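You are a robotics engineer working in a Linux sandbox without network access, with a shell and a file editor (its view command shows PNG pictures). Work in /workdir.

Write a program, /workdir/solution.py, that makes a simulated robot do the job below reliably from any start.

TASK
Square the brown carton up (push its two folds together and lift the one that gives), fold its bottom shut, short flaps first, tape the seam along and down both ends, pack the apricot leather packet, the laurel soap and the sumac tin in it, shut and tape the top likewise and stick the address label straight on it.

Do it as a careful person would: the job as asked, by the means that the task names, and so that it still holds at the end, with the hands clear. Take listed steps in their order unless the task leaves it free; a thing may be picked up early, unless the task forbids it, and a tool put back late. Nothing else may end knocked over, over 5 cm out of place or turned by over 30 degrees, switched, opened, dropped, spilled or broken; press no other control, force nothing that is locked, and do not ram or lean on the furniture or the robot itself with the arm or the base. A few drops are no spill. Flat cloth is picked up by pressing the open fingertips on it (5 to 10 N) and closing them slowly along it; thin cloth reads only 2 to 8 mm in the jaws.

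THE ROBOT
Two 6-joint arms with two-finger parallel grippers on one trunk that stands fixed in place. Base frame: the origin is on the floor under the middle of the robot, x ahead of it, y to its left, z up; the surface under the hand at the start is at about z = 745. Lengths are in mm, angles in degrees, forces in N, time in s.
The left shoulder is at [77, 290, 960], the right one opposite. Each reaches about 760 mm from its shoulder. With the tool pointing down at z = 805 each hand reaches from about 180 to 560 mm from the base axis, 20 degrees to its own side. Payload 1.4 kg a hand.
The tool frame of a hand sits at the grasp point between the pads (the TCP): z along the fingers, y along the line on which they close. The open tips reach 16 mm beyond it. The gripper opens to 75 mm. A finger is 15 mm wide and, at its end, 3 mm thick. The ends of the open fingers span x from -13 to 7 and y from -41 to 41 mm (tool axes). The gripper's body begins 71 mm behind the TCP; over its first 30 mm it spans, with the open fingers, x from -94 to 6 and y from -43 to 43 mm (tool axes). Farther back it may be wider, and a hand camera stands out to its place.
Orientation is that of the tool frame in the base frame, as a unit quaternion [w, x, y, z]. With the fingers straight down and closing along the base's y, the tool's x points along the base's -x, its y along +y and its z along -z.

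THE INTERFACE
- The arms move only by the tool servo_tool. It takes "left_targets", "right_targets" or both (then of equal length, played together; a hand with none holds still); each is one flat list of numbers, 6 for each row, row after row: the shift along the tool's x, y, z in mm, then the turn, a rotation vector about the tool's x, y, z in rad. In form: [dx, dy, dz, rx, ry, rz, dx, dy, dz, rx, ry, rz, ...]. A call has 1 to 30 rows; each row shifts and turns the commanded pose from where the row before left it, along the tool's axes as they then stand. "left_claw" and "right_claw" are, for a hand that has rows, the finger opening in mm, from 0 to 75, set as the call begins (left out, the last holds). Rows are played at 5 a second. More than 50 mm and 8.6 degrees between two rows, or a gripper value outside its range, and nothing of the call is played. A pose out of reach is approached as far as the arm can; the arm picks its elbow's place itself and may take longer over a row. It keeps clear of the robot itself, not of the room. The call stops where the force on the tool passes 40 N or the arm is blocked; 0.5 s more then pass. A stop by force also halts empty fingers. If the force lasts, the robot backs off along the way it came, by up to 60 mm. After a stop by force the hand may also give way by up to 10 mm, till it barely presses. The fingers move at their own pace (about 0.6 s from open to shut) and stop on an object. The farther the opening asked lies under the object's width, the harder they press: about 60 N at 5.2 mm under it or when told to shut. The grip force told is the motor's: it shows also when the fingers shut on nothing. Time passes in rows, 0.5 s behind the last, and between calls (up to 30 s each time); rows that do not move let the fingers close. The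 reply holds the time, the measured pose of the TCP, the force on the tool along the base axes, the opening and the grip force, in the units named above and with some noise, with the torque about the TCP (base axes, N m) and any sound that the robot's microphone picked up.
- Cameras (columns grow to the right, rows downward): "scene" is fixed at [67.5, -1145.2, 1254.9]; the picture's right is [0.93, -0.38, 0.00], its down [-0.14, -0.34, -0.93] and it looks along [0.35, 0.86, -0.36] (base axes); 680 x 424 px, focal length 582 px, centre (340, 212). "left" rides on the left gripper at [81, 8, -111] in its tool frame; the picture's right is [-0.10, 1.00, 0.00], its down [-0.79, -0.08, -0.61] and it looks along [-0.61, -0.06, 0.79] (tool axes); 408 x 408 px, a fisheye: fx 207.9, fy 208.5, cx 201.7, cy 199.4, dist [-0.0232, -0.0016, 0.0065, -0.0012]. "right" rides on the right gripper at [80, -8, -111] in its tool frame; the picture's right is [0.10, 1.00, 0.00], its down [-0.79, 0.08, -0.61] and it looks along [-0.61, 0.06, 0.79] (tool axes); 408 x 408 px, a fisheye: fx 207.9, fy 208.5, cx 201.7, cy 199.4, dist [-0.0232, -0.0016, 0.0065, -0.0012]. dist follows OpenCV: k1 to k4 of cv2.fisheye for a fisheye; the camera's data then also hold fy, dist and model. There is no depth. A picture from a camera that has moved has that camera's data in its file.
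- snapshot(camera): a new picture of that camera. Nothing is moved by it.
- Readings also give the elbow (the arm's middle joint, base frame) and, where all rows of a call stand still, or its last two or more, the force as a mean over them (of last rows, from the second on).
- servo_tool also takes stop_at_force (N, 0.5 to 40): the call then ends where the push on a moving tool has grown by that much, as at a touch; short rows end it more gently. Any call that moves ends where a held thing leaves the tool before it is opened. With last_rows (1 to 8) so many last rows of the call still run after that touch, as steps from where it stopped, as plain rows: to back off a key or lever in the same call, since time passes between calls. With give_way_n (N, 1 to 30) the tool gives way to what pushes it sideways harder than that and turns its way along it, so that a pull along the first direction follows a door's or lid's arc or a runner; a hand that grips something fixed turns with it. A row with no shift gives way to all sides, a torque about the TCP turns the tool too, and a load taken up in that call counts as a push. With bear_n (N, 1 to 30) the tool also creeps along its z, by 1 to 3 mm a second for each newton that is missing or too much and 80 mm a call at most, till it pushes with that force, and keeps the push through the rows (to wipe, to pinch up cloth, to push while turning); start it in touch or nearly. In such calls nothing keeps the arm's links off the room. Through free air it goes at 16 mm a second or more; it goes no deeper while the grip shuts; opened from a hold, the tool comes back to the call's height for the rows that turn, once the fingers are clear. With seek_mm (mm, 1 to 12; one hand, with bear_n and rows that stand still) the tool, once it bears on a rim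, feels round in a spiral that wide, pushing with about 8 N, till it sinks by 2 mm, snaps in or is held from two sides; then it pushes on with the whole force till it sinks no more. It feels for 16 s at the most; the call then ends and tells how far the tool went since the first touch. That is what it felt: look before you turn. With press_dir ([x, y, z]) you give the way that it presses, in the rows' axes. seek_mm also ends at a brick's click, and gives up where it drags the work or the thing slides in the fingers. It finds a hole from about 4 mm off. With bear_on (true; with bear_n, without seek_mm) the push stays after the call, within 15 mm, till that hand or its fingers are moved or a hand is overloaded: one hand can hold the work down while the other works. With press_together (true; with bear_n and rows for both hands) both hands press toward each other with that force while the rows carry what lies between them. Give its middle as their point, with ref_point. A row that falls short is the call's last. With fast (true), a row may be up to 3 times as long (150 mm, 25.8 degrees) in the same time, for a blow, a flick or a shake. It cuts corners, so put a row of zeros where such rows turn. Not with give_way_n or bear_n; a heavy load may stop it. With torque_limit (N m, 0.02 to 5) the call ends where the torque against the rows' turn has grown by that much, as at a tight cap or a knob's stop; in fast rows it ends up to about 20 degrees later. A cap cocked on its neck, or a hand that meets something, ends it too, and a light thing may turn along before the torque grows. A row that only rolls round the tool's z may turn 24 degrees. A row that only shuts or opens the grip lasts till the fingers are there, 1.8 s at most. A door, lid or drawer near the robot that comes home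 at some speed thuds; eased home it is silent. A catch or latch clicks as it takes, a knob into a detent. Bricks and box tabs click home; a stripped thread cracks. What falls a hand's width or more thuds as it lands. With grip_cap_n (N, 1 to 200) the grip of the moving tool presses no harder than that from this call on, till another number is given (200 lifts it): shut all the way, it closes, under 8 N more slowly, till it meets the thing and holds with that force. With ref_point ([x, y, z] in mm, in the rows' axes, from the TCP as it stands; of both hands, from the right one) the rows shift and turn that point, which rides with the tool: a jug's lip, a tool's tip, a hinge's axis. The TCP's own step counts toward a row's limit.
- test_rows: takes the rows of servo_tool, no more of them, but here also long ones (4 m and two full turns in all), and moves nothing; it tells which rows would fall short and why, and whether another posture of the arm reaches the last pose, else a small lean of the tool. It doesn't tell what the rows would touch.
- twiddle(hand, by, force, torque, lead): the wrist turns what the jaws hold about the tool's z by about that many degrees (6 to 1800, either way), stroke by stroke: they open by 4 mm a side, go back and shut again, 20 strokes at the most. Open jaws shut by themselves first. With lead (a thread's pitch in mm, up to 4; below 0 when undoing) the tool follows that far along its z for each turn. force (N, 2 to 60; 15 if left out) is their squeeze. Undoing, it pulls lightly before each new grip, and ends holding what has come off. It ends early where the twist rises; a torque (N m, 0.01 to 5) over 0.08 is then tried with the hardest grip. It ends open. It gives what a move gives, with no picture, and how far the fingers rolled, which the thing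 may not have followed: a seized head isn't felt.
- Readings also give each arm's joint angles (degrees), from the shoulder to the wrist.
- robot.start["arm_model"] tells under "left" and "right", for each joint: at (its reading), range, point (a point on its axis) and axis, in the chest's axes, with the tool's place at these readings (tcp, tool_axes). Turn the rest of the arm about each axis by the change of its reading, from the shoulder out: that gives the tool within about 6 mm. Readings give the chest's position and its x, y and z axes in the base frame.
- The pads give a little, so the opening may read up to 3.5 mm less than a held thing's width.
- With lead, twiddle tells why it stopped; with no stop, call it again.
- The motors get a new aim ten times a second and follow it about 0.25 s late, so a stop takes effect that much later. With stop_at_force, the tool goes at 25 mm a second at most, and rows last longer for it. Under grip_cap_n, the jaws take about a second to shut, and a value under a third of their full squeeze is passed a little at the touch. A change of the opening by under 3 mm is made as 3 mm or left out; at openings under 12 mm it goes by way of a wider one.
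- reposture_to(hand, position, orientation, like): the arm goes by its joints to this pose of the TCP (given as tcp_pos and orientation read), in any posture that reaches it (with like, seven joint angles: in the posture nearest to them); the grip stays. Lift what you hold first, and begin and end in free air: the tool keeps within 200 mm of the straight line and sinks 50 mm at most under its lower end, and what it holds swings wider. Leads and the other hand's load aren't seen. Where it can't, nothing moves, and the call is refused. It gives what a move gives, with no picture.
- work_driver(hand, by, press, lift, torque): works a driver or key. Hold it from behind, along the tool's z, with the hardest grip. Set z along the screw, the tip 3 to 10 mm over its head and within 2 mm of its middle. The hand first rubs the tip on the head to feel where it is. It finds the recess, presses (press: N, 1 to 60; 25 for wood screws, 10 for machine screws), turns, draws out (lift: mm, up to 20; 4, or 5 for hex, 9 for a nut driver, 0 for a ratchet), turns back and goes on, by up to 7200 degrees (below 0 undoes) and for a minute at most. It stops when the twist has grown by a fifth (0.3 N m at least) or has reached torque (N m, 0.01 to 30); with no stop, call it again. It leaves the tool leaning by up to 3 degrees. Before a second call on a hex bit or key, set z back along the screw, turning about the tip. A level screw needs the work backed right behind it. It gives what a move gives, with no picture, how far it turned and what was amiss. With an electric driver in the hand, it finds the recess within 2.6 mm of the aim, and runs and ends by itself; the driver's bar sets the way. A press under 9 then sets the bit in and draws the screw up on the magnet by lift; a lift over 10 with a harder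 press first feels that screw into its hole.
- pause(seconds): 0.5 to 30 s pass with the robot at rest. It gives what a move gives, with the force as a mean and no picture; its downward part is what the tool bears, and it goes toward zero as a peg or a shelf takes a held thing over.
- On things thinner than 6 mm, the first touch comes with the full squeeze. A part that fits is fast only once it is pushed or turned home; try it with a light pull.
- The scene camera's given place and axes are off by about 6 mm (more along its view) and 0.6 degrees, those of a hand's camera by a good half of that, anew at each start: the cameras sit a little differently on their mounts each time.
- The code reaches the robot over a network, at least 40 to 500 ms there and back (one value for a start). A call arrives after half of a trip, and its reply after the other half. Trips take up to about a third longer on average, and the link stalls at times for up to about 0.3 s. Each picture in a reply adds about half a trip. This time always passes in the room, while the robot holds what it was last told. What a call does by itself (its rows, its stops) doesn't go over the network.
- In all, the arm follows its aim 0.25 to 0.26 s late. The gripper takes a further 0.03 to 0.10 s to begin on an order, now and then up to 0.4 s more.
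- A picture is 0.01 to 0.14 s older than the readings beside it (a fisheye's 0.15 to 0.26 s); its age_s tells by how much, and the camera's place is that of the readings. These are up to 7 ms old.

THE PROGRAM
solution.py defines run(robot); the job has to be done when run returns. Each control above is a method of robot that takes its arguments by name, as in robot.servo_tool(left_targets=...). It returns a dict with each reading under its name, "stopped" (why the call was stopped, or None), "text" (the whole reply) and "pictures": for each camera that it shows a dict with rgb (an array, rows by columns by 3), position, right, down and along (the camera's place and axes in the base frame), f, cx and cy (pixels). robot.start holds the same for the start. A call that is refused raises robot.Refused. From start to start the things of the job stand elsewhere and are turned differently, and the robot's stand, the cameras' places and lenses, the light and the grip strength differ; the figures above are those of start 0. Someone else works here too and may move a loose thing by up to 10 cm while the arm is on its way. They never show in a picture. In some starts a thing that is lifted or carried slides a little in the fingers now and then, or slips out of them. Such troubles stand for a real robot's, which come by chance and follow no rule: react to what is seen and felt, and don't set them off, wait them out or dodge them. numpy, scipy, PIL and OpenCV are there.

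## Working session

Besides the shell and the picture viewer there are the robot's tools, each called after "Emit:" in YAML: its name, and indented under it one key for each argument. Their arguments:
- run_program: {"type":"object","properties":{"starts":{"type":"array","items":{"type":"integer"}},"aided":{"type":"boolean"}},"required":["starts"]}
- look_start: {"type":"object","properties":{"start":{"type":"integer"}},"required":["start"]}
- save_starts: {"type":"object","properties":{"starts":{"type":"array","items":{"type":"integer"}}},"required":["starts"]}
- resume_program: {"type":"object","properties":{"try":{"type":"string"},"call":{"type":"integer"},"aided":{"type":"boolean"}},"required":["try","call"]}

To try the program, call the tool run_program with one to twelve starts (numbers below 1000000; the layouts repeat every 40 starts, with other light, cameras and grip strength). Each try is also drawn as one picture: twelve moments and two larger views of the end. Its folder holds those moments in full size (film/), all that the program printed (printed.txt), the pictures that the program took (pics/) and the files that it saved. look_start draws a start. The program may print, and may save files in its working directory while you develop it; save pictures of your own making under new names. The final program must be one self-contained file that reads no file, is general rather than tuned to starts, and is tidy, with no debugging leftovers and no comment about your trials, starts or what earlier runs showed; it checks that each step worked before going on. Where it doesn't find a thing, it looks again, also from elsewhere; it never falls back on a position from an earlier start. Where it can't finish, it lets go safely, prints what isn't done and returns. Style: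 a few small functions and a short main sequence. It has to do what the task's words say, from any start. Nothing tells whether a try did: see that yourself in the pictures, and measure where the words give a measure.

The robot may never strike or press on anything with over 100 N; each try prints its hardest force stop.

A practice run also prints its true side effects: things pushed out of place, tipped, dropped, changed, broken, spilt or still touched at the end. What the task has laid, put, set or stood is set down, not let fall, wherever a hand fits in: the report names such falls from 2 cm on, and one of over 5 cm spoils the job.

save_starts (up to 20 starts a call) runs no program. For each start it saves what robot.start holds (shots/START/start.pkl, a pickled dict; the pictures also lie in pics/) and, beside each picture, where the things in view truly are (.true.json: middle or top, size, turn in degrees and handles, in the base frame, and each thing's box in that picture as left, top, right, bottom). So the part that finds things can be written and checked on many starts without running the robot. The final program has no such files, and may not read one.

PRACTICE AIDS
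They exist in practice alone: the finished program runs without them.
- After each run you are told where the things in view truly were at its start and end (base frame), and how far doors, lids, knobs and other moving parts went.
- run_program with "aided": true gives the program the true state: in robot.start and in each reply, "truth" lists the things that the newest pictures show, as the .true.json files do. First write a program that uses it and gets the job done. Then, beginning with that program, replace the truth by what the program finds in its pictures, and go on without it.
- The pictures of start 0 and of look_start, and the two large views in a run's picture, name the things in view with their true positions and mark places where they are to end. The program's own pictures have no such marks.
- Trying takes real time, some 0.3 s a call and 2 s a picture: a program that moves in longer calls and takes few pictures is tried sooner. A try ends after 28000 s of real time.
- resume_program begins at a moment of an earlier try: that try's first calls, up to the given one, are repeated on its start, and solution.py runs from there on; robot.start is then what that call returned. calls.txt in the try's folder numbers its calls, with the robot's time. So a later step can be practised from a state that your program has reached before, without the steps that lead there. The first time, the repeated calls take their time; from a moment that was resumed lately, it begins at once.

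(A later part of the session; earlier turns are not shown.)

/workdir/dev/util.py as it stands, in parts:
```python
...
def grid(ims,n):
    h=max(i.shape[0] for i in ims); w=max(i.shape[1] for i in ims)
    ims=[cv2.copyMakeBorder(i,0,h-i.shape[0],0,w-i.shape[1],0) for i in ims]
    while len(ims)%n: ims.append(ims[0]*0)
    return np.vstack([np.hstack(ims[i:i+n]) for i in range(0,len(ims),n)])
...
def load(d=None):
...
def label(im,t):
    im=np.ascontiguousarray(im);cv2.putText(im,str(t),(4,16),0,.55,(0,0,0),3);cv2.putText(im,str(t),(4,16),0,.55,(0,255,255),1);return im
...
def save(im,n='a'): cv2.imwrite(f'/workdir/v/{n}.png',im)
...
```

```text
truly, parts that move: brown carton back bottom flap turns from 90 (shut) to 0 (open) degrees: 0 at the start, -52.4 to 0 on the way, -11 at the end; brown carton back wall turns from 90 (shut) to 0 (open) degrees: 178 at the start, 45 to 178 on the way, 87.5 at the end; brown carton left bottom flap turns from 90 (shut) to 0 (open) degrees: 0 at the start, 0 to 44.5 on the way, 21.6 at the end; brown carton front bottom flap turns from 90 (shut) to 0 (open) degrees: 0 at the start, 0 to 3.8 on the way, 3.8 at the end; brown carton back top flap turns from 90 (shut) to 0 (open) degrees: 0 at the start, -2.2 to 11.1 on the way, 7.7 at the end; brown carton left wall turns from 90 (shut) to 0 (open) degrees: 2 at the start, 2 to 135 on the way, 92.5 at the end; brown carton front top flap turns from 90 (shut) to 0 (open) degrees: 0 at the start, -0.9 to 2.6 on the way, -0.8 at the end; brown carton left top flap turns from 90 (shut) to 0 (open) degrees: 0 at the start, -2.1 to 0 on the way, -0.9 at the end
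TROUBLE the right flap does not fold ['fold_bottom', 'fold_long', 'bend']

start 7: the program ran to its end; ended at 234 s after 130 calls; force stops 0; side effects: none; picture: runs/082_start7/film.png
truly, at the start (base frame, mm): apricot leather packet middle [354.0, 422.0, 760.0], turned 172.0 degrees; brown carton inside top [398.0, -18.0, 823.0], turned -90.0 degrees; laurel soap middle [422.0, -321.0, 766.0], turned -85.0 degrees; sumac tin middle [522.0, -317.0, 763.0], turned -89.0 degrees; address label middle [335.0, 285.0, 825.0], turned 172.0 degrees; label feeder middle [331.0, 253.0, 787.0], turned 172.0 degrees; brown carton back bottom flap middle [354.0, -168.0, 756.0], turned to 0.0 degrees (shut 90.0, open 0.0); brown carton front bottom flap middle [353.0, -18.0, 747.0], turned to 0.0 degrees (shut 90.0, open 0.0); brown carton left bottom flap middle [357.0, 17.0, 753.0], turned to 0.0 degrees (shut 90.0, open 0.0); label tray middle [341.0, 328.0, 751.0], turned 172.0 degrees; brown carton back wall middle [448.0, -167.0, 756.0], turned to 178.0 degrees (shut 90.0, open 0.0); brown carton left wall middle [447.0, 18.0, 753.0], turned to 2.0 degrees (shut 90.0, open 0.0); brown carton left top flap middle [537.0, 18.0, 753.0], turned to 0.0 degrees (shut 90.0, open 0.0); brown carton back top flap middle [542.0, -167.0, 756.0], turned to 0.0 degrees (shut 90.0, open 0.0); brown carton front top flap middle [541.0, -17.0, 747.0], turned to 0.0 degrees (shut 90.0, open 0.0)
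truly, at the end (base frame, mm): brown carton middle [520.0, -87.0, 747.0], turned -81.0 degrees; apricot leather packet middle [354.0, 422.0, 760.0], turned 172.0 degrees; brown carton inside top [472.0, -95.0, 823.0], turned -81.0 degrees; laurel soap middle [422.0, -321.0, 766.0], turned -85.0 degrees; sumac tin middle [522.0, -317.0, 763.0], turned -89.0 degrees; address label middle [335.0, 285.0, 825.0], turned 172.0 degrees; brown carton back bottom flap middle [432.0, -96.0, 919.0], turned to -28.6 degrees (shut 90.0, open 0.0); brown carton right bottom flap middle [449.0, -210.0, 824.0], turned to -0.0 degrees (shut 90.0, open 0.0); brown carton back wall middle [520.0, -82.0, 900.0], turned to 88.0 degrees (shut 90.0, open 0.0); brown carton right wall middle [538.0, -195.0, 824.0], turned to 92.0 degrees (shut 90.0, open 0.0); brown carton left bottom flap middle [413.0, 11.0, 824.0], turned to 0.0 degrees (shut 90.0, open 0.0); brown carton front bottom flap middle [428.0, -102.0, 747.0], turned to 0.0 degrees (shut 90.0, open 0.0); brown carton back top flap middle [612.0, -67.0, 900.0], turned to 0.0 degrees (shut 90.0, open 0.0); brown carton left wall middle [502.0, 26.0, 824.0], turned to 92.0 degrees (shut 90.0, open 0.0); brown carton right top flap middle [627.0, -181.0, 824.0], turned to 0.0 degrees (shut 90.0, open 0.0); brown carton left top flap middle [591.0, 40.0, 824.0], turned to 0.0 degrees (shut 90.0, open 0.0)
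truly, parts that move: brown carton back bottom flap turns from 90 (shut) to 0 (open) degrees: 0 at the start, -60.9 to 0.1 on the way, -28.6 at the end; brown carton front bottom flap turns from 90 (shut) to 0 (open) degrees: 0 at the start, 0 to 0 on the way, 0 at the end; brown carton left bottom flap turns from 90 (shut) to 0 (open) degrees: 0 at the start, 0 to 0 on the way, 0 at the end; brown carton back wall turns from 90 (shut) to 0 (open) degrees: 178 at the start, 45 to 178 on the way, 88 at the end; brown carton left wall turns from 90 (shut) to 0 (open) degrees: 2 at the start, 2 to 135 on the way, 92 at the end; brown carton left top flap turns from 90 (shut) to 0 (open) degrees: 0 at the start, 0 to 0 on the way, 0 at the end; brown carton back top flap turns from 90 (shut) to 0 (open) degrees: 0 at the start, 0 to 0 on the way, 0 at the end; brown carton front top flap turns from 90 (shut) to 0 (open) degrees: 0 at the start, 0 to 0.8 on the way, 0.8 at the end
TROUBLE the left hand was stopped on its way ['stand_up', 'meet', 'go']

start 12: the program ran to its end; ended at 1003 s after 492 calls; force stops 0; side effects: parcel back top is still touched; parcel right top is still touched; picture: runs/082_start12/film.png
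truly, at the start (base frame, mm): apricot leather packet middle [453.0, 384.0, 760.0], turned -163.0 degrees; brown carton inside top [454.0, -32.0, 823.0], turned -87.0 degrees; laurel soap middle [398.0, -347.0, 766.0], turned -82.0 degrees; sumac tin middle [498.0, -338.0, 763.0], turned -86.0 degrees; address label middle [492.0, 252.0, 825.0], turned -163.0 degrees; brown carton back bottom flap middle [417.0, -184.0, 756.0], turned to 0.0 degrees (shut 90.0, open 0.0); brown carton right bottom flap middle [423.0, -219.0, 749.0], turned to -0.0 degrees (shut 90.0, open 0.0); brown carton left bottom flap middle [412.0, 1.0, 753.0], turned to 0.0 degrees (shut 90.0, open 0.0); brown carton front bottom flap middle [410.0, -34.0, 747.0], turned to 0.0 degrees (shut 90.0, open 0.0); brown carton back wall middle [511.0, -179.0, 756.0], turned to 178.0 degrees (shut 90.0, open 0.0); brown carton right wall middle [513.0, -214.0, 749.0], turned to 2.0 degrees (shut 90.0, open 0.0); label feeder middle [502.0, 220.0, 787.0], turned -163.0 degrees; brown carton left wall middle [502.0, 6.0, 753.0], turned to 2.0 degrees (shut 90.0, open 0.0); label tray middle [480.0, 293.0, 751.0], turned -163.0 degrees; brown carton back top flap middle [605.0, -174.0, 756.0], turned to 0.0 degrees (shut 90.0, open 0.0); tape gun tray middle [469.0, -425.0, 751.0], turned -86.0 degrees
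truly, at the end (base frame, mm): brown carton middle [504.0, -119.0, 802.0], turned -160.0 degrees; sumac tin middle [522.0, 2.0, 765.0], turned -40.0 degrees; address label middle [492.0, 252.0, 825.0], turned -163.0 degrees; brown carton right top flap middle [371.0, -86.0, 892.0], turned to 2.4 degrees (shut 90.0, open 0.0); brown carton back top flap middle [447.0, 21.0, 896.0], turned to 3.3 degrees (shut 90.0, open 0.0); brown carton left top flap middle [545.0, -25.0, 851.0], turned to 95.0 degrees (shut 90.0, open 0.0); brown carton right wall middle [370.0, -86.0, 802.0], turned to 87.4 degrees (shut 90.0, open 0.0); brown carton left wall middle [580.0, -10.0, 802.0], turned to 87.4 degrees (shut 90.0, open 0.0); brown carton back wall middle [446.0, 23.0, 802.0], turned to 92.6 degrees (shut 90.0, open 0.0); brown carton front top flap middle [504.0, -119.0, 896.0], turned to 0.3 degrees (shut 90.0, open 0.0); label feeder middle [502.0, 220.0, 787.0], turned -163.0 degrees; label tray middle [480.0, 293.0, 751.0], turned -163.0 degrees; carton leaflet middle [789.0, -148.0, 878.0], turned -91.0 degrees; tape gun tray middle [469.0, -425.0, 751.0], turned -86.0 degrees; red tape gun middle [467.0, -473.0, 779.0], turned 3.0 degrees
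truly, parts that move: brown carton back bottom flap turns from 90 (shut) to 0 (open) degrees: 0 at the start, -60 to 90.6 on the way, 90 at the end; brown carton right bottom flap turns from 90 (shut) to 0 (open) degrees: -0 at the start, -0.1 to 163.2 on the way, 90 at the end; brown carton left bottom flap turns from 90 (shut) to 0 (open) degrees: 0 at the start, 0 to 153.7 on the way, 89.7 at the end; brown carton front bottom flap turns from 90 (shut) to 0 (open) degrees: 0 at the start, 0 to 90.4 on the way, 90.1 at the end; brown carton back wall turns from 90 (shut) to 0 (open) degrees: 178 at the start, 45 to 178 on the way, 92.6 at the end; brown carton right wall turns from 90 (shut) to 0 (open) degrees: 2 at the start, 2 to 135 on the way, 87.4 at the end; brown carton left wall turns from 90 (shut) to 0 (open) degrees: 2 at the start, 2 to 135 on the way, 87.4 at the end; brown carton back top flap turns from 90 (shut) to 0 (open) degrees: 0 at the start, -1.4 to 3.3 on the way, 3.3 at the end
TROUBLE the near flap does not fold ['fold_top', 'fold_short', 'bend']

start 14: the program ran to its end; ended at 1177 s after 498 calls; force stops 0; side effects: parcel back top is still touched; parcel right top is still touched; parcel left top is still touched; picture: runs/082_start14/film.png
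truly, at the start (base frame, mm): apricot leather packet middle [402.0, 390.0, 760.0], turned -170.0 degrees; brown carton inside top [446.0, -24.0, 823.0], turned -90.0 degrees; laurel soap middle [360.0, -362.0, 766.0], turned -90.0 degrees; sumac tin middle [460.0, -366.0, 763.0], turned -94.0 degrees; address label middle [427.0, 255.0, 825.0], turned -170.0 degrees; brown carton back bottom flap middle [402.0, -174.0, 756.0], turned to 0.0 degrees (shut 90.0, open 0.0); brown carton right bottom flap middle [406.0, -209.0, 749.0], turned to -0.0 degrees (shut 90.0, open 0.0); brown carton left bottom flap middle [406.0, 11.0, 753.0], turned to 0.0 degrees (shut 90.0, open 0.0); label feeder middle [433.0, 222.0, 787.0], turned -170.0 degrees; brown carton front bottom flap middle [402.0, -24.0, 747.0], turned to 0.0 degrees (shut 90.0, open 0.0); brown carton back wall middle [496.0, -173.0, 756.0], turned to 178.0 degrees (shut 90.0, open 0.0); brown carton right wall middle [496.0, -209.0, 749.0], turned to 2.0 degrees (shut 90.0, open 0.0); brown carton left wall middle [495.0, 12.0, 753.0], turned to 2.0 degrees (shut 90.0, open 0.0); label tray middle [420.0, 297.0, 751.0], turned -170.0 degrees; brown carton back top flap middle [590.0, -173.0, 756.0], turned to 0.0 degrees (shut 90.0, open 0.0); brown carton right top flap middle [586.0, -208.0, 749.0], turned to -0.0 degrees (shut 90.0, open 0.0)
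truly, at the end (base frame, mm): brown carton middle [456.0, -190.0, 802.0], turned -167.0 degrees; apricot leather packet middle [443.0, -148.0, 762.0], turned -167.0 degrees; laurel soap middle [429.0, -75.0, 765.0], turned -166.0 degrees; sumac tin middle [489.0, -68.0, 765.0], turned -73.0 degrees; address label middle [427.0, 255.0, 825.0], turned -170.0 degrees; brown carton left top flap middle [543.0, -91.0, 892.0], turned to 3.3 degrees (shut 90.0, open 0.0); brown carton right top flap middle [328.0, -141.0, 892.0], turned to 1.7 degrees (shut 90.0, open 0.0); brown carton back top flap middle [419.0, -56.0, 893.0], turned to 22.2 degrees (shut 90.0, open 0.0); brown carton left wall middle [545.0, -90.0, 802.0], turned to 87.5 degrees (shut 90.0, open 0.0); brown carton right wall middle [327.0, -141.0, 802.0], turned to 87.5 degrees (shut 90.0, open 0.0); brown carton front top flap middle [456.0, -189.0, 896.0], turned to 1.2 degrees (shut 90.0, open 0.0); brown carton back wall middle [415.0, -42.0, 802.0], turned to 92.5 degrees (shut 90.0, open 0.0); brown carton left bottom flap middle [508.0, -101.0, 751.0], turned to 89.8 degrees (shut 90.0, open 0.0); brown carton back bottom flap middle [424.0, -79.0, 747.0], turned to 90.1 degrees (shut 90.0, open 0.0); brown carton front bottom flap middle [448.0, -153.0, 747.0], turned to 90.1 degrees (shut 90.0, open 0.0); carton leaflet middle [807.0, -115.0, 878.0], turned -103.0 degrees
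truly, parts that move: brown carton back bottom flap turns from 90 (shut) to 0 (open) degrees: 0 at the start, -62.2 to 90.5 on the way, 90.1 at the end; brown carton right bottom flap turns from 90 (shut) to 0 (open) degrees: -0 at the start, -0 to 162.1 on the way, 89.8 at the end; brown carton left bottom flap turns from 90 (shut) to 0 (open) degrees: 0 at the start, -0.5 to 153.3 on the way, 89.8 at the end; brown carton front bottom flap turns from 90 (shut) to 0 (open) degrees: 0 at the start, 0 to 90.5 on the way, 90.1 at the end; brown carton back wall turns from 90 (shut) to 0 (open) degrees: 178 at the start, 45 to 178 on the way, 92.5 at the end; brown carton right wall turns from 90 (shut) to 0 (open) degrees: 2 at the start, 2 to 135 on the way, 87.5 at the end; brown carton left wall turns from 90 (shut) to 0 (open) degrees: 2 at the start, 2 to 135 on the way, 87.5 at the end; brown carton back top flap turns from 90 (shut) to 0 (open) degrees: 0 at the start, -1.4 to 24.4 on the way, 22.2 at the end
TROUBLE the far flap does not fold ['fold_top', 'fold_short', 'bend']

start 18: the program ran to its end; ended at 538 s after 253 calls; force stops 0; side effects: none; picture: runs/082_start18/film.png
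truly, at the start (base frame, mm): apricot leather packet middle [364.0, 280.0, 760.0], turned -90.0 degrees; brown carton inside top [400.0, 2.0, 823.0], turned -90.0 degrees; laurel soap middle [399.0, -300.0, 766.0], turned -88.0 degrees; sumac tin middle [499.0, -301.0, 763.0], turned -92.0 degrees; address label middle [502.0, 279.0, 825.0], turned -90.0 degrees; brown carton back bottom flap middle [356.0, -148.0, 756.0], turned to 0.0 degrees (shut 90.0, open 0.0); brown carton left bottom flap middle [360.0, 37.0, 753.0], turned to 0.0 degrees (shut 90.0, open 0.0); brown carton right bottom flap middle [360.0, -183.0, 749.0], turned to -0.0 degrees (shut 90.0, open 0.0); brown carton front bottom flap middle [356.0, 2.0, 747.0], turned to 0.0 degrees (shut 90.0, open 0.0); brown carton back wall middle [450.0, -148.0, 756.0], turned to 178.0 degrees (shut 90.0, open 0.0); brown carton left wall middle [450.0, 37.0, 753.0], turned to 2.0 degrees (shut 90.0, open 0.0); label tray middle [459.0, 279.0, 751.0], turned -90.0 degrees; brown carton left top flap middle [540.0, 37.0, 753.0], turned to 0.0 degrees (shut 90.0, open 0.0); brown carton back top flap middle [544.0, -148.0, 756.0], turned to 0.0 degrees (shut 90.0, open 0.0); brown carton right top flap middle [540.0, -183.0, 749.0], turned to -0.0 degrees (shut 90.0, open 0.0); label feeder middle [535.0, 279.0, 787.0], turned -90.0 degrees
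truly, at the end (base frame, mm): brown carton middle [411.0, -143.0, 876.0], turned 13.0 degrees; apricot leather packet middle [364.0, 280.0, 760.0], turned -90.0 degrees; brown carton inside top [393.0, -69.0, 926.0], turned 13.0 degrees; laurel soap middle [399.0, -300.0, 766.0], turned -88.0 degrees; sumac tin middle [499.0, -301.0, 763.0], turned -92.0 degrees; address label middle [502.0, 279.0, 825.0], turned -90.0 degrees; red tape gun middle [452.0, -446.0, 779.0], turned 6.0 degrees; tape gun tray middle [461.0, -385.0, 751.0], turned -92.0 degrees; brown carton back bottom flap middle [388.0, -22.0, 955.0], turned to 53.4 degrees (shut 90.0, open 0.0); brown carton left bottom flap middle [324.0, -87.0, 924.0], turned to 96.0 degrees (shut 90.0, open 0.0); brown carton front bottom flap middle [404.0, -114.0, 955.0], turned to 52.9 degrees (shut 90.0, open 0.0); brown carton back wall middle [381.0, 7.0, 876.0], turned to 92.6 degrees (shut 90.0, open 0.0); brown carton right bottom flap middle [468.0, -49.0, 923.0], turned to 97.6 degrees (shut 90.0, open 0.0); brown carton left wall middle [287.0, -94.0, 876.0], turned to 87.4 degrees (shut 90.0, open 0.0); brown carton front top flap middle [410.0, -142.0, 783.0], turned to 1.6 degrees (shut 90.0, open 0.0); brown carton back top flap middle [381.0, 8.0, 783.0], turned to -1.4 degrees (shut 90.0, open 0.0)
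truly, parts that move: brown carton back bottom flap turns from 90 (shut) to 0 (open) degrees: 0 at the start, -59.6 to 90.5 on the way, 53.4 at the end; brown carton left bottom flap turns from 90 (shut) to 0 (open) degrees: 0 at the start, 0 to 157.8 on the way, 96 at the end; brown carton right bottom flap turns from 90 (shut) to 0 (open) degrees: -0 at the start, -0.1 to 160.4 on the way, 97.6 at the end; brown carton front bottom flap turns from 90 (shut) to 0 (open) degrees: 0 at the start, 0 to 90.5 on the way, 52.9 at the end; brown carton back wall turns from 90 (shut) to 0 (open) degrees: 178 at the start, 45 to 178 on the way, 92.6 at the end; brown carton left wall turns from 90 (shut) to 0 (open) degrees: 2 at the start, 2 to 135 on the way, 87.4 at the end; brown carton left top flap turns from 90 (shut) to 0 (open) degrees: 0 at the start, 0 to 0 on the way, -0 at the end; brown carton back top flap turns from 90 (shut) to 0 (open) degrees: 0 at the start, -1.6 to 1.2 on the way, -1.4 at the end
TROUBLE what the right hand held has slipped out ['tape_bottom', 'take_gun', 'lift_gun', 'move', 'play', '<genexpr>', '_spy_send', 'send']

start 23: the program ran to its end; ended at 153 s after 79 calls; force stops 0; side effects: none; picture: runs/082_start23/film.png
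truly, at the start (base frame, mm): apricot leather packet middle [514.0, 251.0, 760.0], turned 94.0 degrees; brown carton inside top [400.0, -35.0, 823.0], turned -118.0 degrees; laurel soap middle [350.0, -377.0, 766.0], turned -94.0 degrees; sumac tin middle [450.0, -388.0, 763.0], turned -98.0 degrees; address label middle [376.0, 242.0, 825.0], turned 94.0 degrees; brown carton back bottom flap middle [291.0, -148.0, 756.0], turned to 0.0 degrees (shut 90.0, open 0.0); brown carton right bottom flap middle [278.0, -181.0, 749.0], turned to -0.0 degrees (shut 90.0, open 0.0); brown carton back wall middle [374.0, -191.0, 756.0], turned to 178.0 degrees (shut 90.0, open 0.0); brown carton right wall middle [358.0, -223.0, 749.0], turned to 2.0 degrees (shut 90.0, open 0.0); brown carton left bottom flap middle [380.0, 14.0, 753.0], turned to 0.0 degrees (shut 90.0, open 0.0); brown carton front bottom flap middle [360.0, -15.0, 747.0], turned to 0.0 degrees (shut 90.0, open 0.0); label feeder middle [343.0, 240.0, 787.0], turned 94.0 degrees; brown carton back top flap middle [457.0, -235.0, 756.0], turned to 0.0 degrees (shut 90.0, open 0.0); brown carton right top flap middle [437.0, -264.0, 749.0], turned to -0.0 degrees (shut 90.0, open 0.0); brown carton left wall middle [460.0, -27.0, 753.0], turned to 2.0 degrees (shut 90.0, open 0.0); label tray middle [419.0, 245.0, 751.0], turned 94.0 degrees
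truly, at the end (base frame, mm): apricot leather packet middle [514.0, 251.0, 760.0], turned 94.0 degrees; brown carton inside top [414.0, -9.0, 823.0], turned -87.0 degrees; laurel soap middle [350.0, -377.0, 766.0], turned -94.0 degrees; sumac tin middle [450.0, -388.0, 763.0], turned -98.0 degrees; address label middle [376.0, 242.0, 825.0], turned 94.0 degrees; brown carton back bottom flap middle [383.0, -161.0, 775.0], turned to -29.2 degrees (shut 90.0, open 0.0); brown carton left wall middle [461.0, 29.0, 753.0], turned to 2.0 degrees (shut 90.0, open 0.0); brown carton left bottom flap middle [372.0, 24.0, 753.0], turned to 0.0 degrees (shut 90.0, open 0.0); brown carton right bottom flap middle [384.0, -196.0, 749.0], turned to -0.0 degrees (shut 90.0, open 0.0); brown carton front bottom flap middle [370.0, -11.0, 747.0], turned to 0.0 degrees (shut 90.0, open 0.0); brown carton left top flap middle [551.0, 34.0, 753.0], turned to 0.0 degrees (shut 90.0, open 0.0); label tray middle [419.0, 245.0, 751.0], turned 94.0 degrees; label feeder middle [343.0, 240.0, 787.0], turned 94.0 degrees; brown carton back wall middle [472.0, -156.0, 756.0], turned to 178.0 degrees (shut 90.0, open 0.0); brown carton front top flap middle [557.0, -1.0, 747.0], turned to 0.0 degrees (shut 90.0, open 0.0); brown carton right wall middle [474.0, -191.0, 749.0], turned to 2.0 degrees (shut 90.0, open 0.0)
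truly, parts that move: brown carton back bottom flap turns from 90 (shut) to 0 (open) degrees: 0 at the start, -60.8 to 0 on the way, -29.2 at the end; brown carton right bottom flap turns from 90 (shut) to 0 (open) degrees: -0 at the start, -0 to -0 on the way, -0 at the end; brown carton back wall turns from 90 (shut) to 0 (open) degrees: 178 at the start, 178 to 178 on the way, 178 at the end; brown carton right wall turns from 90 (shut) to 0 (open) degrees: 2 at the start, 2 to 2 on the way, 2 at the end; brown carton left bottom flap turns from 90 (shut) to 0 (open) degrees: 0 at the start, 0 to 0 on the way, 0 at the end; brown carton front bottom flap turns from 90 (shut) to 0 (open) degrees: 0 at the start, 0 to 0 on the way, 0 at the end; brown carton back top flap turns from 90 (shut) to 0 (open) degrees: 0 at the start, 0 to 0 on the way, 0 at the end; brown carton right top flap turns from 90 (shut) to 0 (open) degrees: -0 at the start, -0 to -0 on the way, -0 at the end
TROUBLE the right hand cannot reach [ 309. -131.  817.] ['crack_open', 'lift_wall', 'meet', 'go', 'posture']

start 31: the program ran to its end; ended at 934 s after 457 calls; force stops 0; side effects: parcel back top is still touched; picture: runs/082_start31/film.png
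truly, at the start (base frame, mm): apricot leather packet middle [342.0, 209.0, 760.0], turned -15.0 degrees; brown carton inside top [407.0, -6.0, 823.0], turned -97.0 degrees; laurel soap middle [383.0, -315.0, 766.0], turned -93.0 degrees; sumac tin middle [482.0, -325.0, 763.0], turned -97.0 degrees; address label middle [379.0, 342.0, 825.0], turned -15.0 degrees; brown carton back bottom flap middle [346.0, -150.0, 756.0], turned to 0.0 degrees (shut 90.0, open 0.0); brown carton left bottom flap middle [371.0, 34.0, 753.0], turned to 0.0 degrees (shut 90.0, open 0.0); brown carton back wall middle [439.0, -161.0, 756.0], turned to 178.0 degrees (shut 90.0, open 0.0); brown carton front bottom flap middle [363.0, -1.0, 747.0], turned to 0.0 degrees (shut 90.0, open 0.0); brown carton left wall middle [461.0, 23.0, 753.0], turned to 2.0 degrees (shut 90.0, open 0.0); label tray middle [367.0, 300.0, 751.0], turned -15.0 degrees; brown carton back top flap middle [532.0, -171.0, 756.0], turned to 0.0 degrees (shut 90.0, open 0.0); label feeder middle [387.0, 373.0, 787.0], turned -15.0 degrees; tape gun tray middle [437.0, -405.0, 751.0], turned -97.0 degrees; brown carton left top flap middle [550.0, 13.0, 753.0], turned to 0.0 degrees (shut 90.0, open 0.0); red tape gun middle [430.0, -449.0, 779.0], turned -7.0 degrees
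truly, at the end (base frame, mm): brown carton middle [492.0, -196.0, 802.0], turned -155.0 degrees; apricot leather packet middle [466.0, -163.0, 762.0], turned 25.0 degrees; brown carton inside top [460.0, -126.0, 753.0], turned -155.0 degrees; laurel soap middle [445.0, -95.0, 765.0], turned -155.0 degrees; sumac tin middle [499.0, -74.0, 765.0], turned -46.0 degrees; address label middle [379.0, 342.0, 825.0], turned -15.0 degrees; brown carton back top flap middle [422.0, -64.0, 896.0], turned to 6.0 degrees (shut 90.0, open 0.0); brown carton right top flap middle [355.0, -176.0, 892.0], turned to -1.2 degrees (shut 90.0, open 0.0); brown carton back wall middle [421.0, -60.0, 802.0], turned to 92.6 degrees (shut 90.0, open 0.0); brown carton right wall middle [356.0, -176.0, 802.0], turned to 87.4 degrees (shut 90.0, open 0.0); brown carton front top flap middle [492.0, -195.0, 896.0], turned to 1.0 degrees (shut 90.0, open 0.0); brown carton right bottom flap middle [389.0, -158.0, 751.0], turned to 90.0 degrees (shut 90.0, open 0.0); brown carton back bottom flap middle [437.0, -94.0, 747.0], turned to 90.3 degrees (shut 90.0, open 0.0); brown carton left top flap middle [558.0, -79.0, 892.0], turned to -1.4 degrees (shut 90.0, open 0.0); brown carton front bottom flap middle [476.0, -161.0, 747.0], turned to 90.3 degrees (shut 90.0, open 0.0); red tape gun middle [430.0, -452.0, 779.0], turned -8.0 degrees
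truly, parts that move: brown carton back bottom flap turns from 90 (shut) to 0 (open) degrees: 0 at the start, -61.1 to 90.5 on the way, 90.3 at the end; brown carton left bottom flap turns from 90 (shut) to 0 (open) degrees: 0 at the start, 0 to 154.7 on the way, 90 at the end; brown carton back wall turns from 90 (shut) to 0 (open) degrees: 178 at the start, 45 to 178 on the way, 92.6 at the end; brown carton front bottom flap turns from 90 (shut) to 0 (open) degrees: 0 at the start, 0 to 90.4 on the way, 90.3 at the end; brown carton left wall turns from 90 (shut) to 0 (open) degrees: 2 at the start, 2 to 135 on the way, 87.4 at the end; brown carton back top flap turns from 90 (shut) to 0 (open) degrees: 0 at the start, -1.4 to 13.8 on the way, 6 at the end; brown carton left top flap turns from 90 (shut) to 0 (open) degrees: 0 at the start, -3.4 to 0 on the way, -1.4 at the end; brown carton front top flap turns from 90 (shut) to 0 (open) degrees: 0 at the start, -0.8 to 11.3 on the way, 1 at the end
TROUBLE the near flap is not between the fingers ['fold_top', 'fold_short', 'hold_flap']

start 13: the program ran to its end; ended at 1037 s after 510 calls; force stops 0; side effects: parcel back top is still touched; parcel right top is still touched; picture: runs/082_start13/film.png
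truly, at the start (base frame, mm): apricot leather packet middle [555.0, 328.0, 760.0], turned 111.0 degrees; brown carton inside top [395.0, 10.0, 823.0], turned -108.0 degrees; laurel soap middle [347.0, -355.0, 766.0], turned -84.0 degrees; sumac tin middle [446.0, -349.0, 763.0], turned -88.0 degrees; address label middle [427.0, 278.0, 825.0], turned 111.0 degrees; brown carton back bottom flap middle [307.0, -118.0, 756.0], turned to 0.0 degrees (shut 90.0, open 0.0); brown carton right bottom flap middle [299.0, -153.0, 749.0], turned to -0.0 degrees (shut 90.0, open 0.0); brown carton back wall middle [396.0, -147.0, 756.0], turned to 178.0 degrees (shut 90.0, open 0.0); brown carton right wall middle [385.0, -181.0, 749.0], turned to 2.0 degrees (shut 90.0, open 0.0); brown carton left bottom flap middle [368.0, 56.0, 753.0], turned to 0.0 degrees (shut 90.0, open 0.0); brown carton front bottom flap middle [353.0, 24.0, 747.0], turned to 0.0 degrees (shut 90.0, open 0.0); label feeder middle [396.0, 266.0, 787.0], turned 111.0 degrees; brown carton back top flap middle [485.0, -177.0, 756.0], turned to 0.0 degrees (shut 90.0, open 0.0); brown carton right top flap middle [470.0, -209.0, 749.0], turned to -0.0 degrees (shut 90.0, open 0.0); brown carton left wall middle [454.0, 28.0, 753.0], turned to 2.0 degrees (shut 90.0, open 0.0); brown carton front top flap middle [532.0, -34.0, 747.0], turned to 0.0 degrees (shut 90.0, open 0.0)
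truly, at the end (base frame, mm): brown carton middle [461.0, -145.0, 802.0], turned -165.0 degrees; apricot leather packet middle [447.0, -108.0, 762.0], turned 15.0 degrees; address label middle [427.0, 278.0, 825.0], turned 111.0 degrees; brown carton right top flap middle [342.0, -97.0, 818.0], turned to 162.0 degrees (shut 90.0, open 0.0); brown carton right wall middle [331.0, -100.0, 802.0], turned to 87.5 degrees (shut 90.0, open 0.0); brown carton back top flap middle [417.0, 0.0, 896.0], turned to 1.9 degrees (shut 90.0, open 0.0); brown carton left top flap middle [511.0, -55.0, 849.0], turned to 97.1 degrees (shut 90.0, open 0.0); brown carton back wall middle [417.0, 2.0, 802.0], turned to 92.5 degrees (shut 90.0, open 0.0); brown carton front bottom flap middle [452.0, -108.0, 747.0], turned to 90.1 degrees (shut 90.0, open 0.0); brown carton left wall middle [547.0, -44.0, 802.0], turned to 87.5 degrees (shut 90.0, open 0.0); brown carton front top flap middle [461.0, -145.0, 896.0], turned to 0.3 degrees (shut 90.0, open 0.0); brown carton left bottom flap middle [511.0, -55.0, 751.0], turned to 89.8 degrees (shut 90.0, open 0.0); label feeder middle [396.0, 266.0, 787.0], turned 111.0 degrees; label tray middle [467.0, 294.0, 751.0], turned 111.0 degrees; carton leaflet middle [744.0, -181.0, 878.0], turned -92.0 degrees; tape gun tray middle [415.0, -436.0, 751.0], turned -88.0 degrees
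truly, parts that move: brown carton back bottom flap turns from 90 (shut) to 0 (open) degrees: 0 at the start, -62 to 90.6 on the way, 90.1 at the end; brown carton right bottom flap turns from 90 (shut) to 0 (open) degrees: -0 at the start, -0 to 165.4 on the way, 90 at the end; brown carton back wall turns from 90 (shut) to 0 (open) degrees: 178 at the start, 45 to 178 on the way, 92.5 at the end; brown carton right wall turns from 90 (shut) to 0 (open) degrees: 2 at the start, 2 to 135 on the way, 87.5 at the end; brown carton left bottom flap turns from 90 (shut) to 0 (open) degrees: 0 at the start, 0 to 156.9 on the way, 89.8 at the end; brown carton front bottom flap turns from 90 (shut) to 0 (open) degrees: 0 at the start, 0 to 90.5 on the way, 90.1 at the end; brown carton back top flap turns from 90 (shut) to 0 (open) degrees: 0 at the start, -2.2 to 2.4 on the way, 1.9 at the end; brown carton right top flap turns from 90 (shut) to 0 (open) degrees: -0 at the start, -1.5 to 162.6 on the way, 162 at the end
TROUBLE the near flap does not fold ['fold_top', 'fold_short', 'bend']
```

```bash
cd /workdir/dev && cat > s42.py <<'E'
from util import *
V,_,_=load('082_start2'); k=[i for i,v in enumerate(V) if getattr(v,'tag','') in ('peeled',)][-1]
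ims=[label(cv2.resize(v.rgb[:,:,::-1] if v.arm else v.rgb[60:424,150:514,::-1],(380,380),interpolation=cv2.INTER_CUBIC),f"{v.n} {getattr(v,'tag','')}") for v in V[k-1:]]
save(grid(ims,5))
E
python3 s42.py; grep -n "checkpoint" ../runs/082_start2/dev.txt; sed -n '/checkpoint tape_top/,$p' ../runs/082_start2/dev.txt | cut -c1-220
```

```text
1:checkpoint survey at call 36
9:checkpoint lay_out at call 55
18:checkpoint crack_open at call 92
37:checkpoint push_folds at call 122
42:checkpoint stand_up at call 142
55:checkpoint fold_bottom at call 237
120:checkpoint tape_bottom at call 315
149:checkpoint turn_over at call 368
183:checkpoint pack at call 442
195:checkpoint fold_top at call 543
260:checkpoint tape_top at call 622
283:checkpoint stick_label at call 679
289:checkpoint inspect at call 688
checkpoint tape_top at call 622
622  l [406.  80. 914.] e[1. 1. 2.] a0 P[ 0.3 -0.6 -0.9] w75 r [ 318. -542.  839.] e[-1.  0.  1.] a0 P[ 0.7 -0.2 -1.1] w50
      fit [624, 626] [ 0.5  0.1  1.4 -0.4] 0.59
label [447.4 234.6 744.6] -107.0 1.1 0.59
grip [ 0.6  0.7 -0.4]
634 in l [408. 269. 830.] e[ 1. -0.  0.] a0 P[ 0.1  0.1 -0.1] w30 r [ 317. -543.  840.] e[-1. -1.  1.] a0 P[ 1.1 -0.2 -2.1] w50
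637 peeled l [383. 276. 897.] e[ 0. -0.  2.] a0 P[ 0.7  0.2 -0.2] w0 r [ 317. -543.  840.] e[-1. -1.  2.] a0 P[ 1.1 -0.2 -2.1] w50
     label[407 250 871]y-111t32
      fit [644, 646] [ 0.5  4.3  0.4 -2.3] 0.38
      fit [644, 646] [-18.5  -2.1  -2.3   3.4] 0.56
dip 16.0 0.37824484494132415 0.5585080854269482
651 touch l [389. -17. 890.] e[1. 0. 2.] a0 P[-1.   0.8  0.7] w0 r [420. -70. 974.] e[-1.  0. -0.] a0 P[ 0.1 -0.1  0.1] w50
     label[433 -16 875]y-76t17
653 down l [387. -16. 871.] e[1. 0. 5.] a1 P[ 0.9 -1.  -0.9] w0 r [421. -70. 974.] e[-1.  0. -0.] a0 P[ 0.1 -0.1  0.1] w50
     label[432 -15 866]y-75t8
659 press l [386. -16. 870.] e[ 1. -0.  4.] a1 P[ 0.9 -0.8 -0.9] w0 r [449. -17. 862.] e[-1.  1.  0.] a0 P[ 0.  -0.1 -6.1] w0
     C[ 450 -132  802]y-163t90 label[431 -15 866]y-75t6
661 open l [387. -16. 871.] e[ 1. -0.  5.] a1 P[ 1. -1. -1.] w10 r [449. -18. 860.] e[-1. -0. -1.] a0 P[-0.2 -0.1 -5.4] w0
     label[431 -15 864]y-75t0
664 out l [356.  -3. 872.] e[ 3. -1.  6.] a1 P[-0.7  0.3  0. ] w10 r [449. -17. 860.] e[-1.  1. -1.] a0 P[-0.1 -0.2 -5.3] w0
     label[431 -15 863]y-75t0
679 done l [ 381.  370. 1006.] e[1. 2. 4.] a1 P[ 0.9 -0.1 -3.2] w10 r [463. -12. 928.] e[-4.  4. -0.] a1 P[ 0.7 -0.5 -0.6] w14
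     C[ 457 -118  802]y-161t90 label[434  -2 860]y-73t0
checkpoint stick_label at call 679
679  l [ 381.  370. 1006.] e[1. 2. 4.] a1 P[ 0.9 -0.1 -3.2] w10 r [463. -12. 928.] e[-4.  4. -0.] a1 P[ 0.7 -0.5 -0.6] w14
view score 0.84 [ 48.  -8. 142.  28. 137. 103.]
view score 0.17 [  27.   47.   61.   53.   65. -107.]
view score 1.07 [ 30.  14. 108.  26. 115.  85.]
[{'name': 'address label', 'centre': [434.0, -2.0, 860.0], 'size': [62.0, 100.0, 0.0], 'yaw': -73.0, 'tilt': 0, 'foot_top_z': [859.0, 860.0]}]
checkpoint inspect at call 688
688  l [ 380.  369. 1005.] e[-0.  1.  3.] a0 P[ 0.6  0.  -2.2] w10 r [ 465. -105.  928.] e[ 0.  0. -2.] a1 P[-1.4 -0.6  2.1] w14
```

View /workdir/v/a.png

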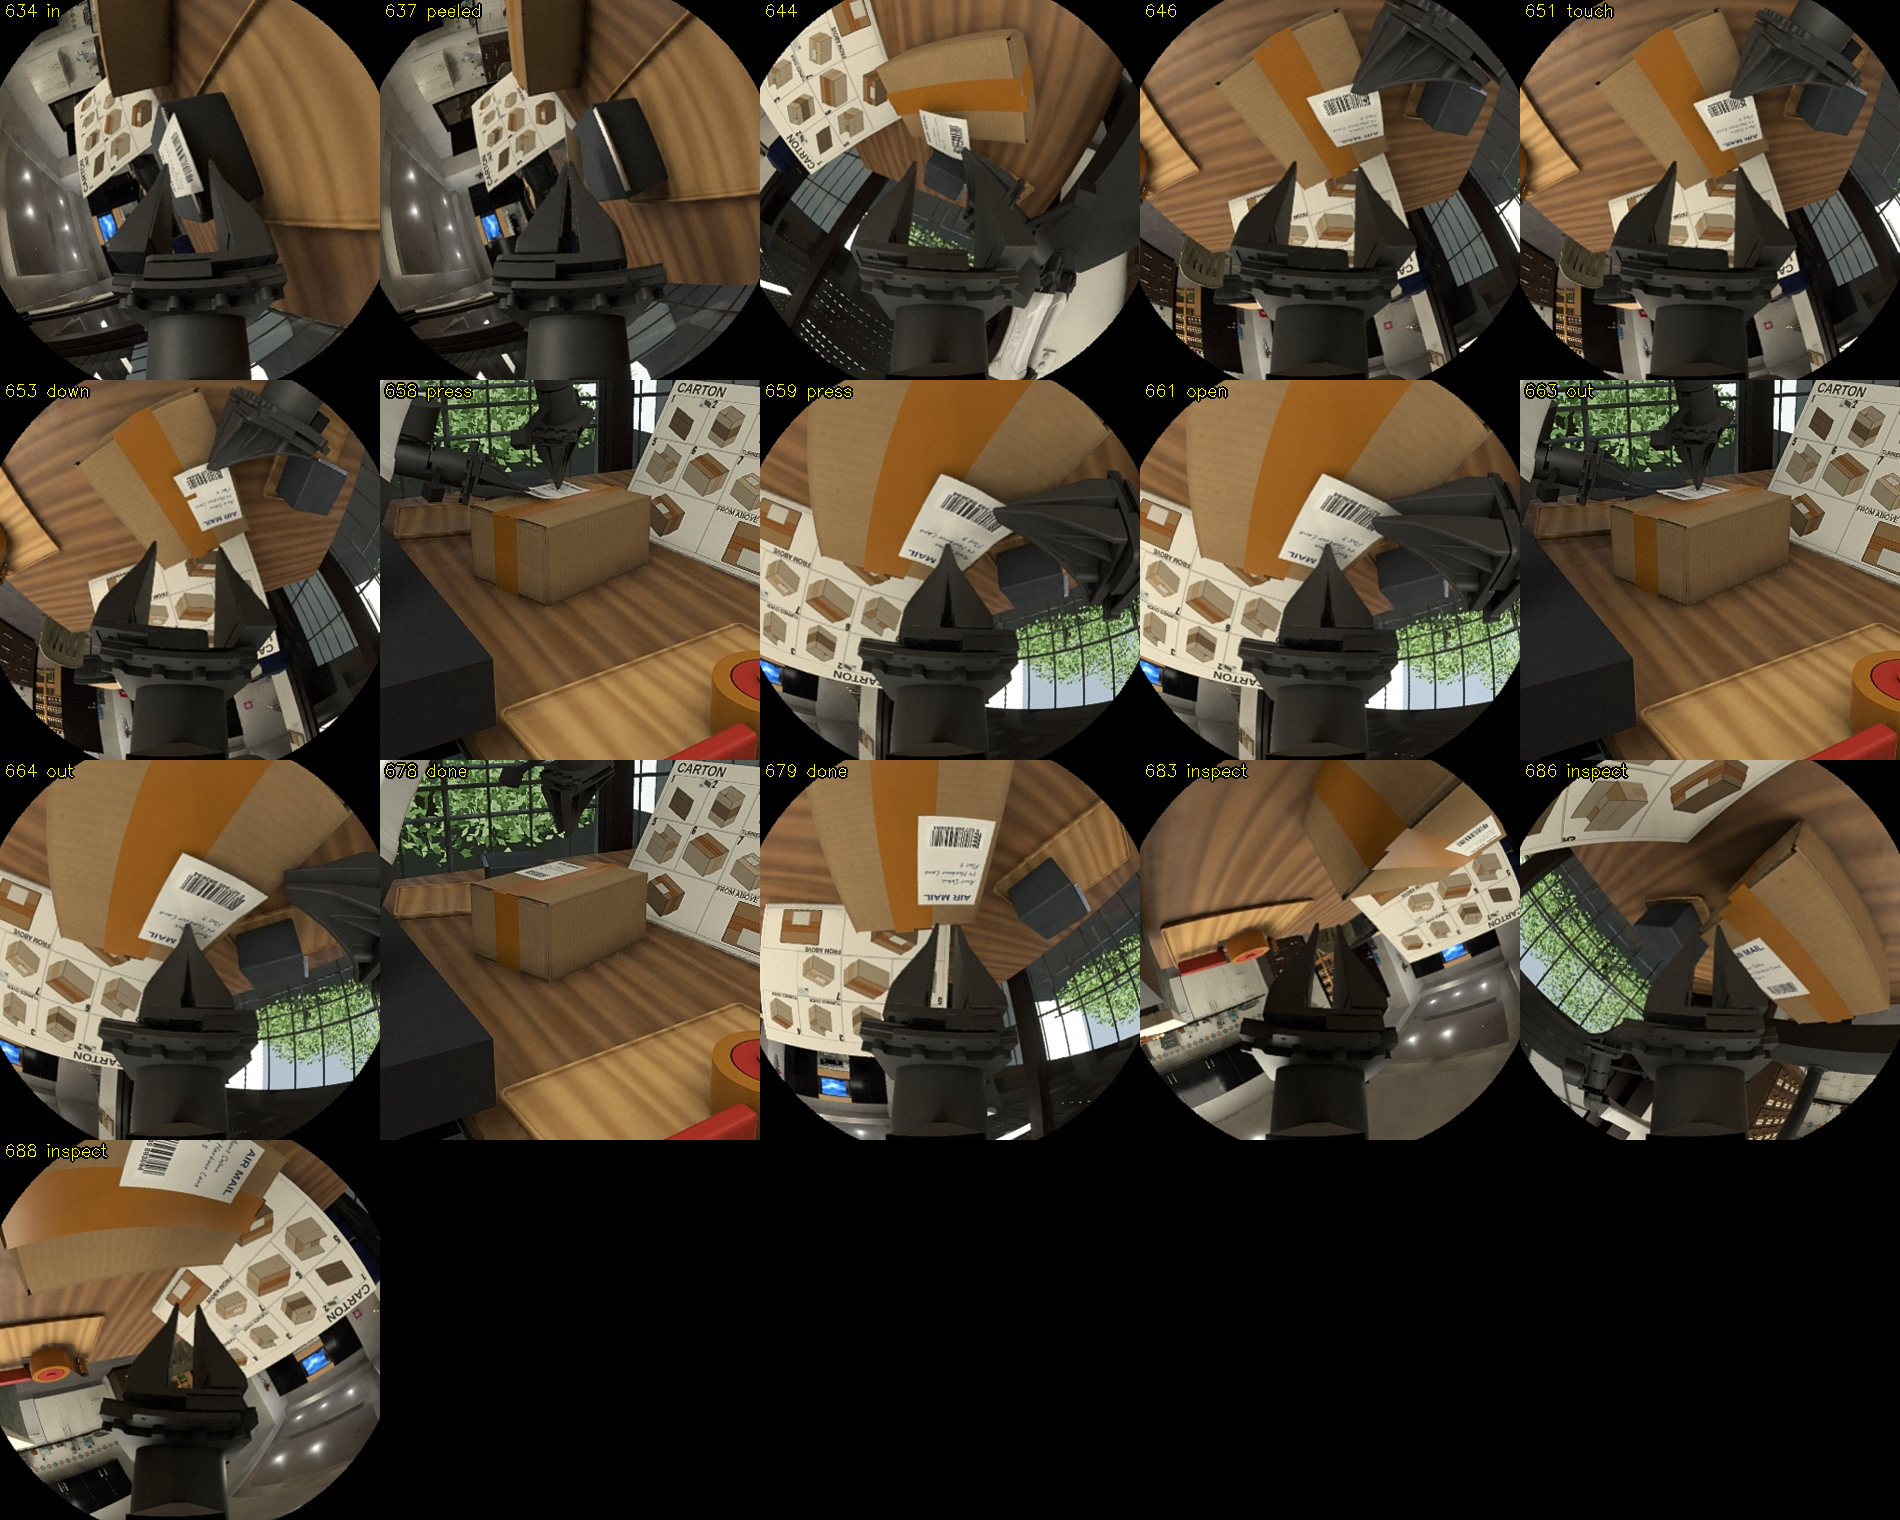

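```bash
cd /workdir/runs && for s in 0 23 7; do echo "== $s"; sed -n '3,$p' 082_start$s/dev.txt | grep -v "^    [A-Z0-9a-z ]*[A-Z][a-z]*[-0-9\[]" | cut -c1-210 | tail -$([ $s = 7 ] && echo 12 || echo 22); done
```

```text
== 0
      soap[ 343 -368  766]y-74t0 B178 Bb0 Bt0 C[400 -17 747]y-79t0 Fb0 L2 Lb0 Lt0 R2 Rt-0 acket[465 384 760]y-177t0 c tin[ 440 -346  763]y-78t0 eeder[475 213 787]y-177t0 label[473 246 825]y-177t0
      fit [39, 41] [ 2.9  0.6 -1.7 -1.5] 0.48
flat [394.6 -26.2] -81.0 1.18 0.48
roomy [395.8 -26.7] -60.0 7 now -153
      fit [54, 56] [ 4.4 -0.1 -2.4  1.9] 0.52
flat [394.2 -26.7] -65.0 1.18 0.52
      fit [68, 70] [ 6.2 -0.5 -1.9  1.5] 0.52
flat [396.  -27.1] -65.0 1.14 0.52
      fit [83, 85] [ 4.9  1.4 -1.6  1.1] 0.52
flat [394.7 -25.3] -65.0 1.15 0.52
      fit [97, 99] [ 2.9 -0.8 -1.4  1.5] 0.53
flat [396.8 -27.4] -64.0 1.18 0.53
checkpoint lay_out at call 99
99  l [333.  24. 916.] e[ 0.  3. -2.] a0 P[-0.6  0.1  2.5] w0 r [ 473. -200.  925.] e[-1. -2.  1.] a0 P[-0.2  0.3  1. ] w0
TROUBLE the right hand cannot reach [ 316. -193.  799.] ['crack_open', 'hook_flap', 'meet', 'go', 'posture']
104 trouble l [422. -79. 809.] e[ 2.  0. -0.] a0 P[-0.4 -0.1  0.4] w50 r [ 379. -367. 1001.] e[-0.  1.  1.] a0 P[ 0.  -0.1 -0.1] w28
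== 23
      soap[ 350 -377  766]y-94t0 B178 Bt0 C[443 -58 747]y-118t0 Fb0 Ft0 L2 Lb0 Lt0 R2 Rt-0 acket[514 251 760]y94t0 c tin[ 450 -388  763]y-98t0 eeder[343 240 787]y94t0 label[376 242 825]y94t0
      fit [39, 41] [ 5.9  4.9 -2.4  1.8] 0.54
flat [439.5 -55.2] -117.0 1.16 0.54
roomy [470.1 -14.7] -92.0 7 now -227
      fit [54, 56] [ 3.3  6.3 -2.2  0.3] 0.54
flat [459.4  -8.3] -89.0 1.13 0.54
checkpoint lay_out at call 56
56  l [416.  40. 916.] e[ 0. -1. -2.] a0 P[-0.2  0.4  0.8] w0 r [ 444. -202.  922.] e[ 0. -0. -2.] a0 P[ 0.  -0.   0.6] w0
z 1.3972207358631294 width 5.0
72 bent l [466. -64. 772.] e[8. 1. 4.] a2 P[ -0.6  -0.2 -19.7] w50 r [ 376. -125.  831.] e[10. -0.  4.] a6 P[ 4.7  1.9 -2.8] w3
TROUBLE the right hand cannot reach [ 309. -131.  817.] ['crack_open', 'lift_wall', 'meet', 'go', 'posture']
79 trouble l [413.  94. 803.] e[-1.  3.  0.] a0 P[-0.  -0.4 -0.6] w0 r [ 312. -134.  824.] e[-1. -1. -1.] a0 P[ 1.5  1.1 -2.2] w36
== 7
107 62 l [471. 130. 745.] e[-5.  0. -9.] a1 P[ 0.4 -4.3  0.2] w0 r [ 518. -159.  887.] e[ 1. 10.  3.] a2 P[-0.3  3.1 -2.3] w0
109 76 l [475.  68. 746.] e[ -9.   3. -11.] a2 P[ 0.9 -4.   0.6] w0 r [ 524. -191.  898.] e[2. 9. 1.] a2 P[-0.5  2.8 -2.9] w0
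111 92 l [488.  -9. 753.] e[-4. -4. -5.] a1 P[ 0.2 -2.1  1.8] w0 r [ 528. -216.  901.] e[ 3. 12. -1.] a3 P[-0.5  1.6 -2.6] w0
118 over l [469. 157. 950.] e[ 1. -1.  1.] a0 P[ 0.2 -0.1 -0.9] w0 r [ 506. -125.  848.] e[ -4. -19.  17.] a5 P[ 1.8  2.9 -8.1] w0
      fit [123, 125] [ 5.7  4.1  1.3 -3.   4.6  0.1] 0.44
checkpoint push_folds at call 125
125  l [376. -18. 997.] e[-2. -1.  0.] a0 P[0.2 0.4 0.7] w0 r [ 379. -184.  999.] e[-1. -1.  2.] a0 P[ 0.3  0.1 -1.1] w0
  call 127 STOP ['left hand out of reach, approached as far as the arm can: row 18 (row 18: the arm would meet the other arm; short by 5.0 mm and 2.0 degrees)']
  call 128 STOP ['left hand out of reach, approached as far as the arm can: row 1 (row 1: the arm would meet the other arm; short by 9.0 mm and 1.0 degrees)']
  call 129 STOP ['left hand out of reach, approached as far as the arm can: row 1 (row 1: the arm would meet the other arm; short by 17.0 mm and 2.0 degrees)']
TROUBLE the left hand was stopped on its way ['stand_up', 'meet', 'go']
130 trouble l [ 219.  -79. 1120.] e[-1.  2.  9.] a1 P[ 2.1 -1.3 -2.5] w50 r [ 379. -184.  999.] e[-2. -1.  2.] a0 P[ 0.3  0.1 -0.8] w0
```

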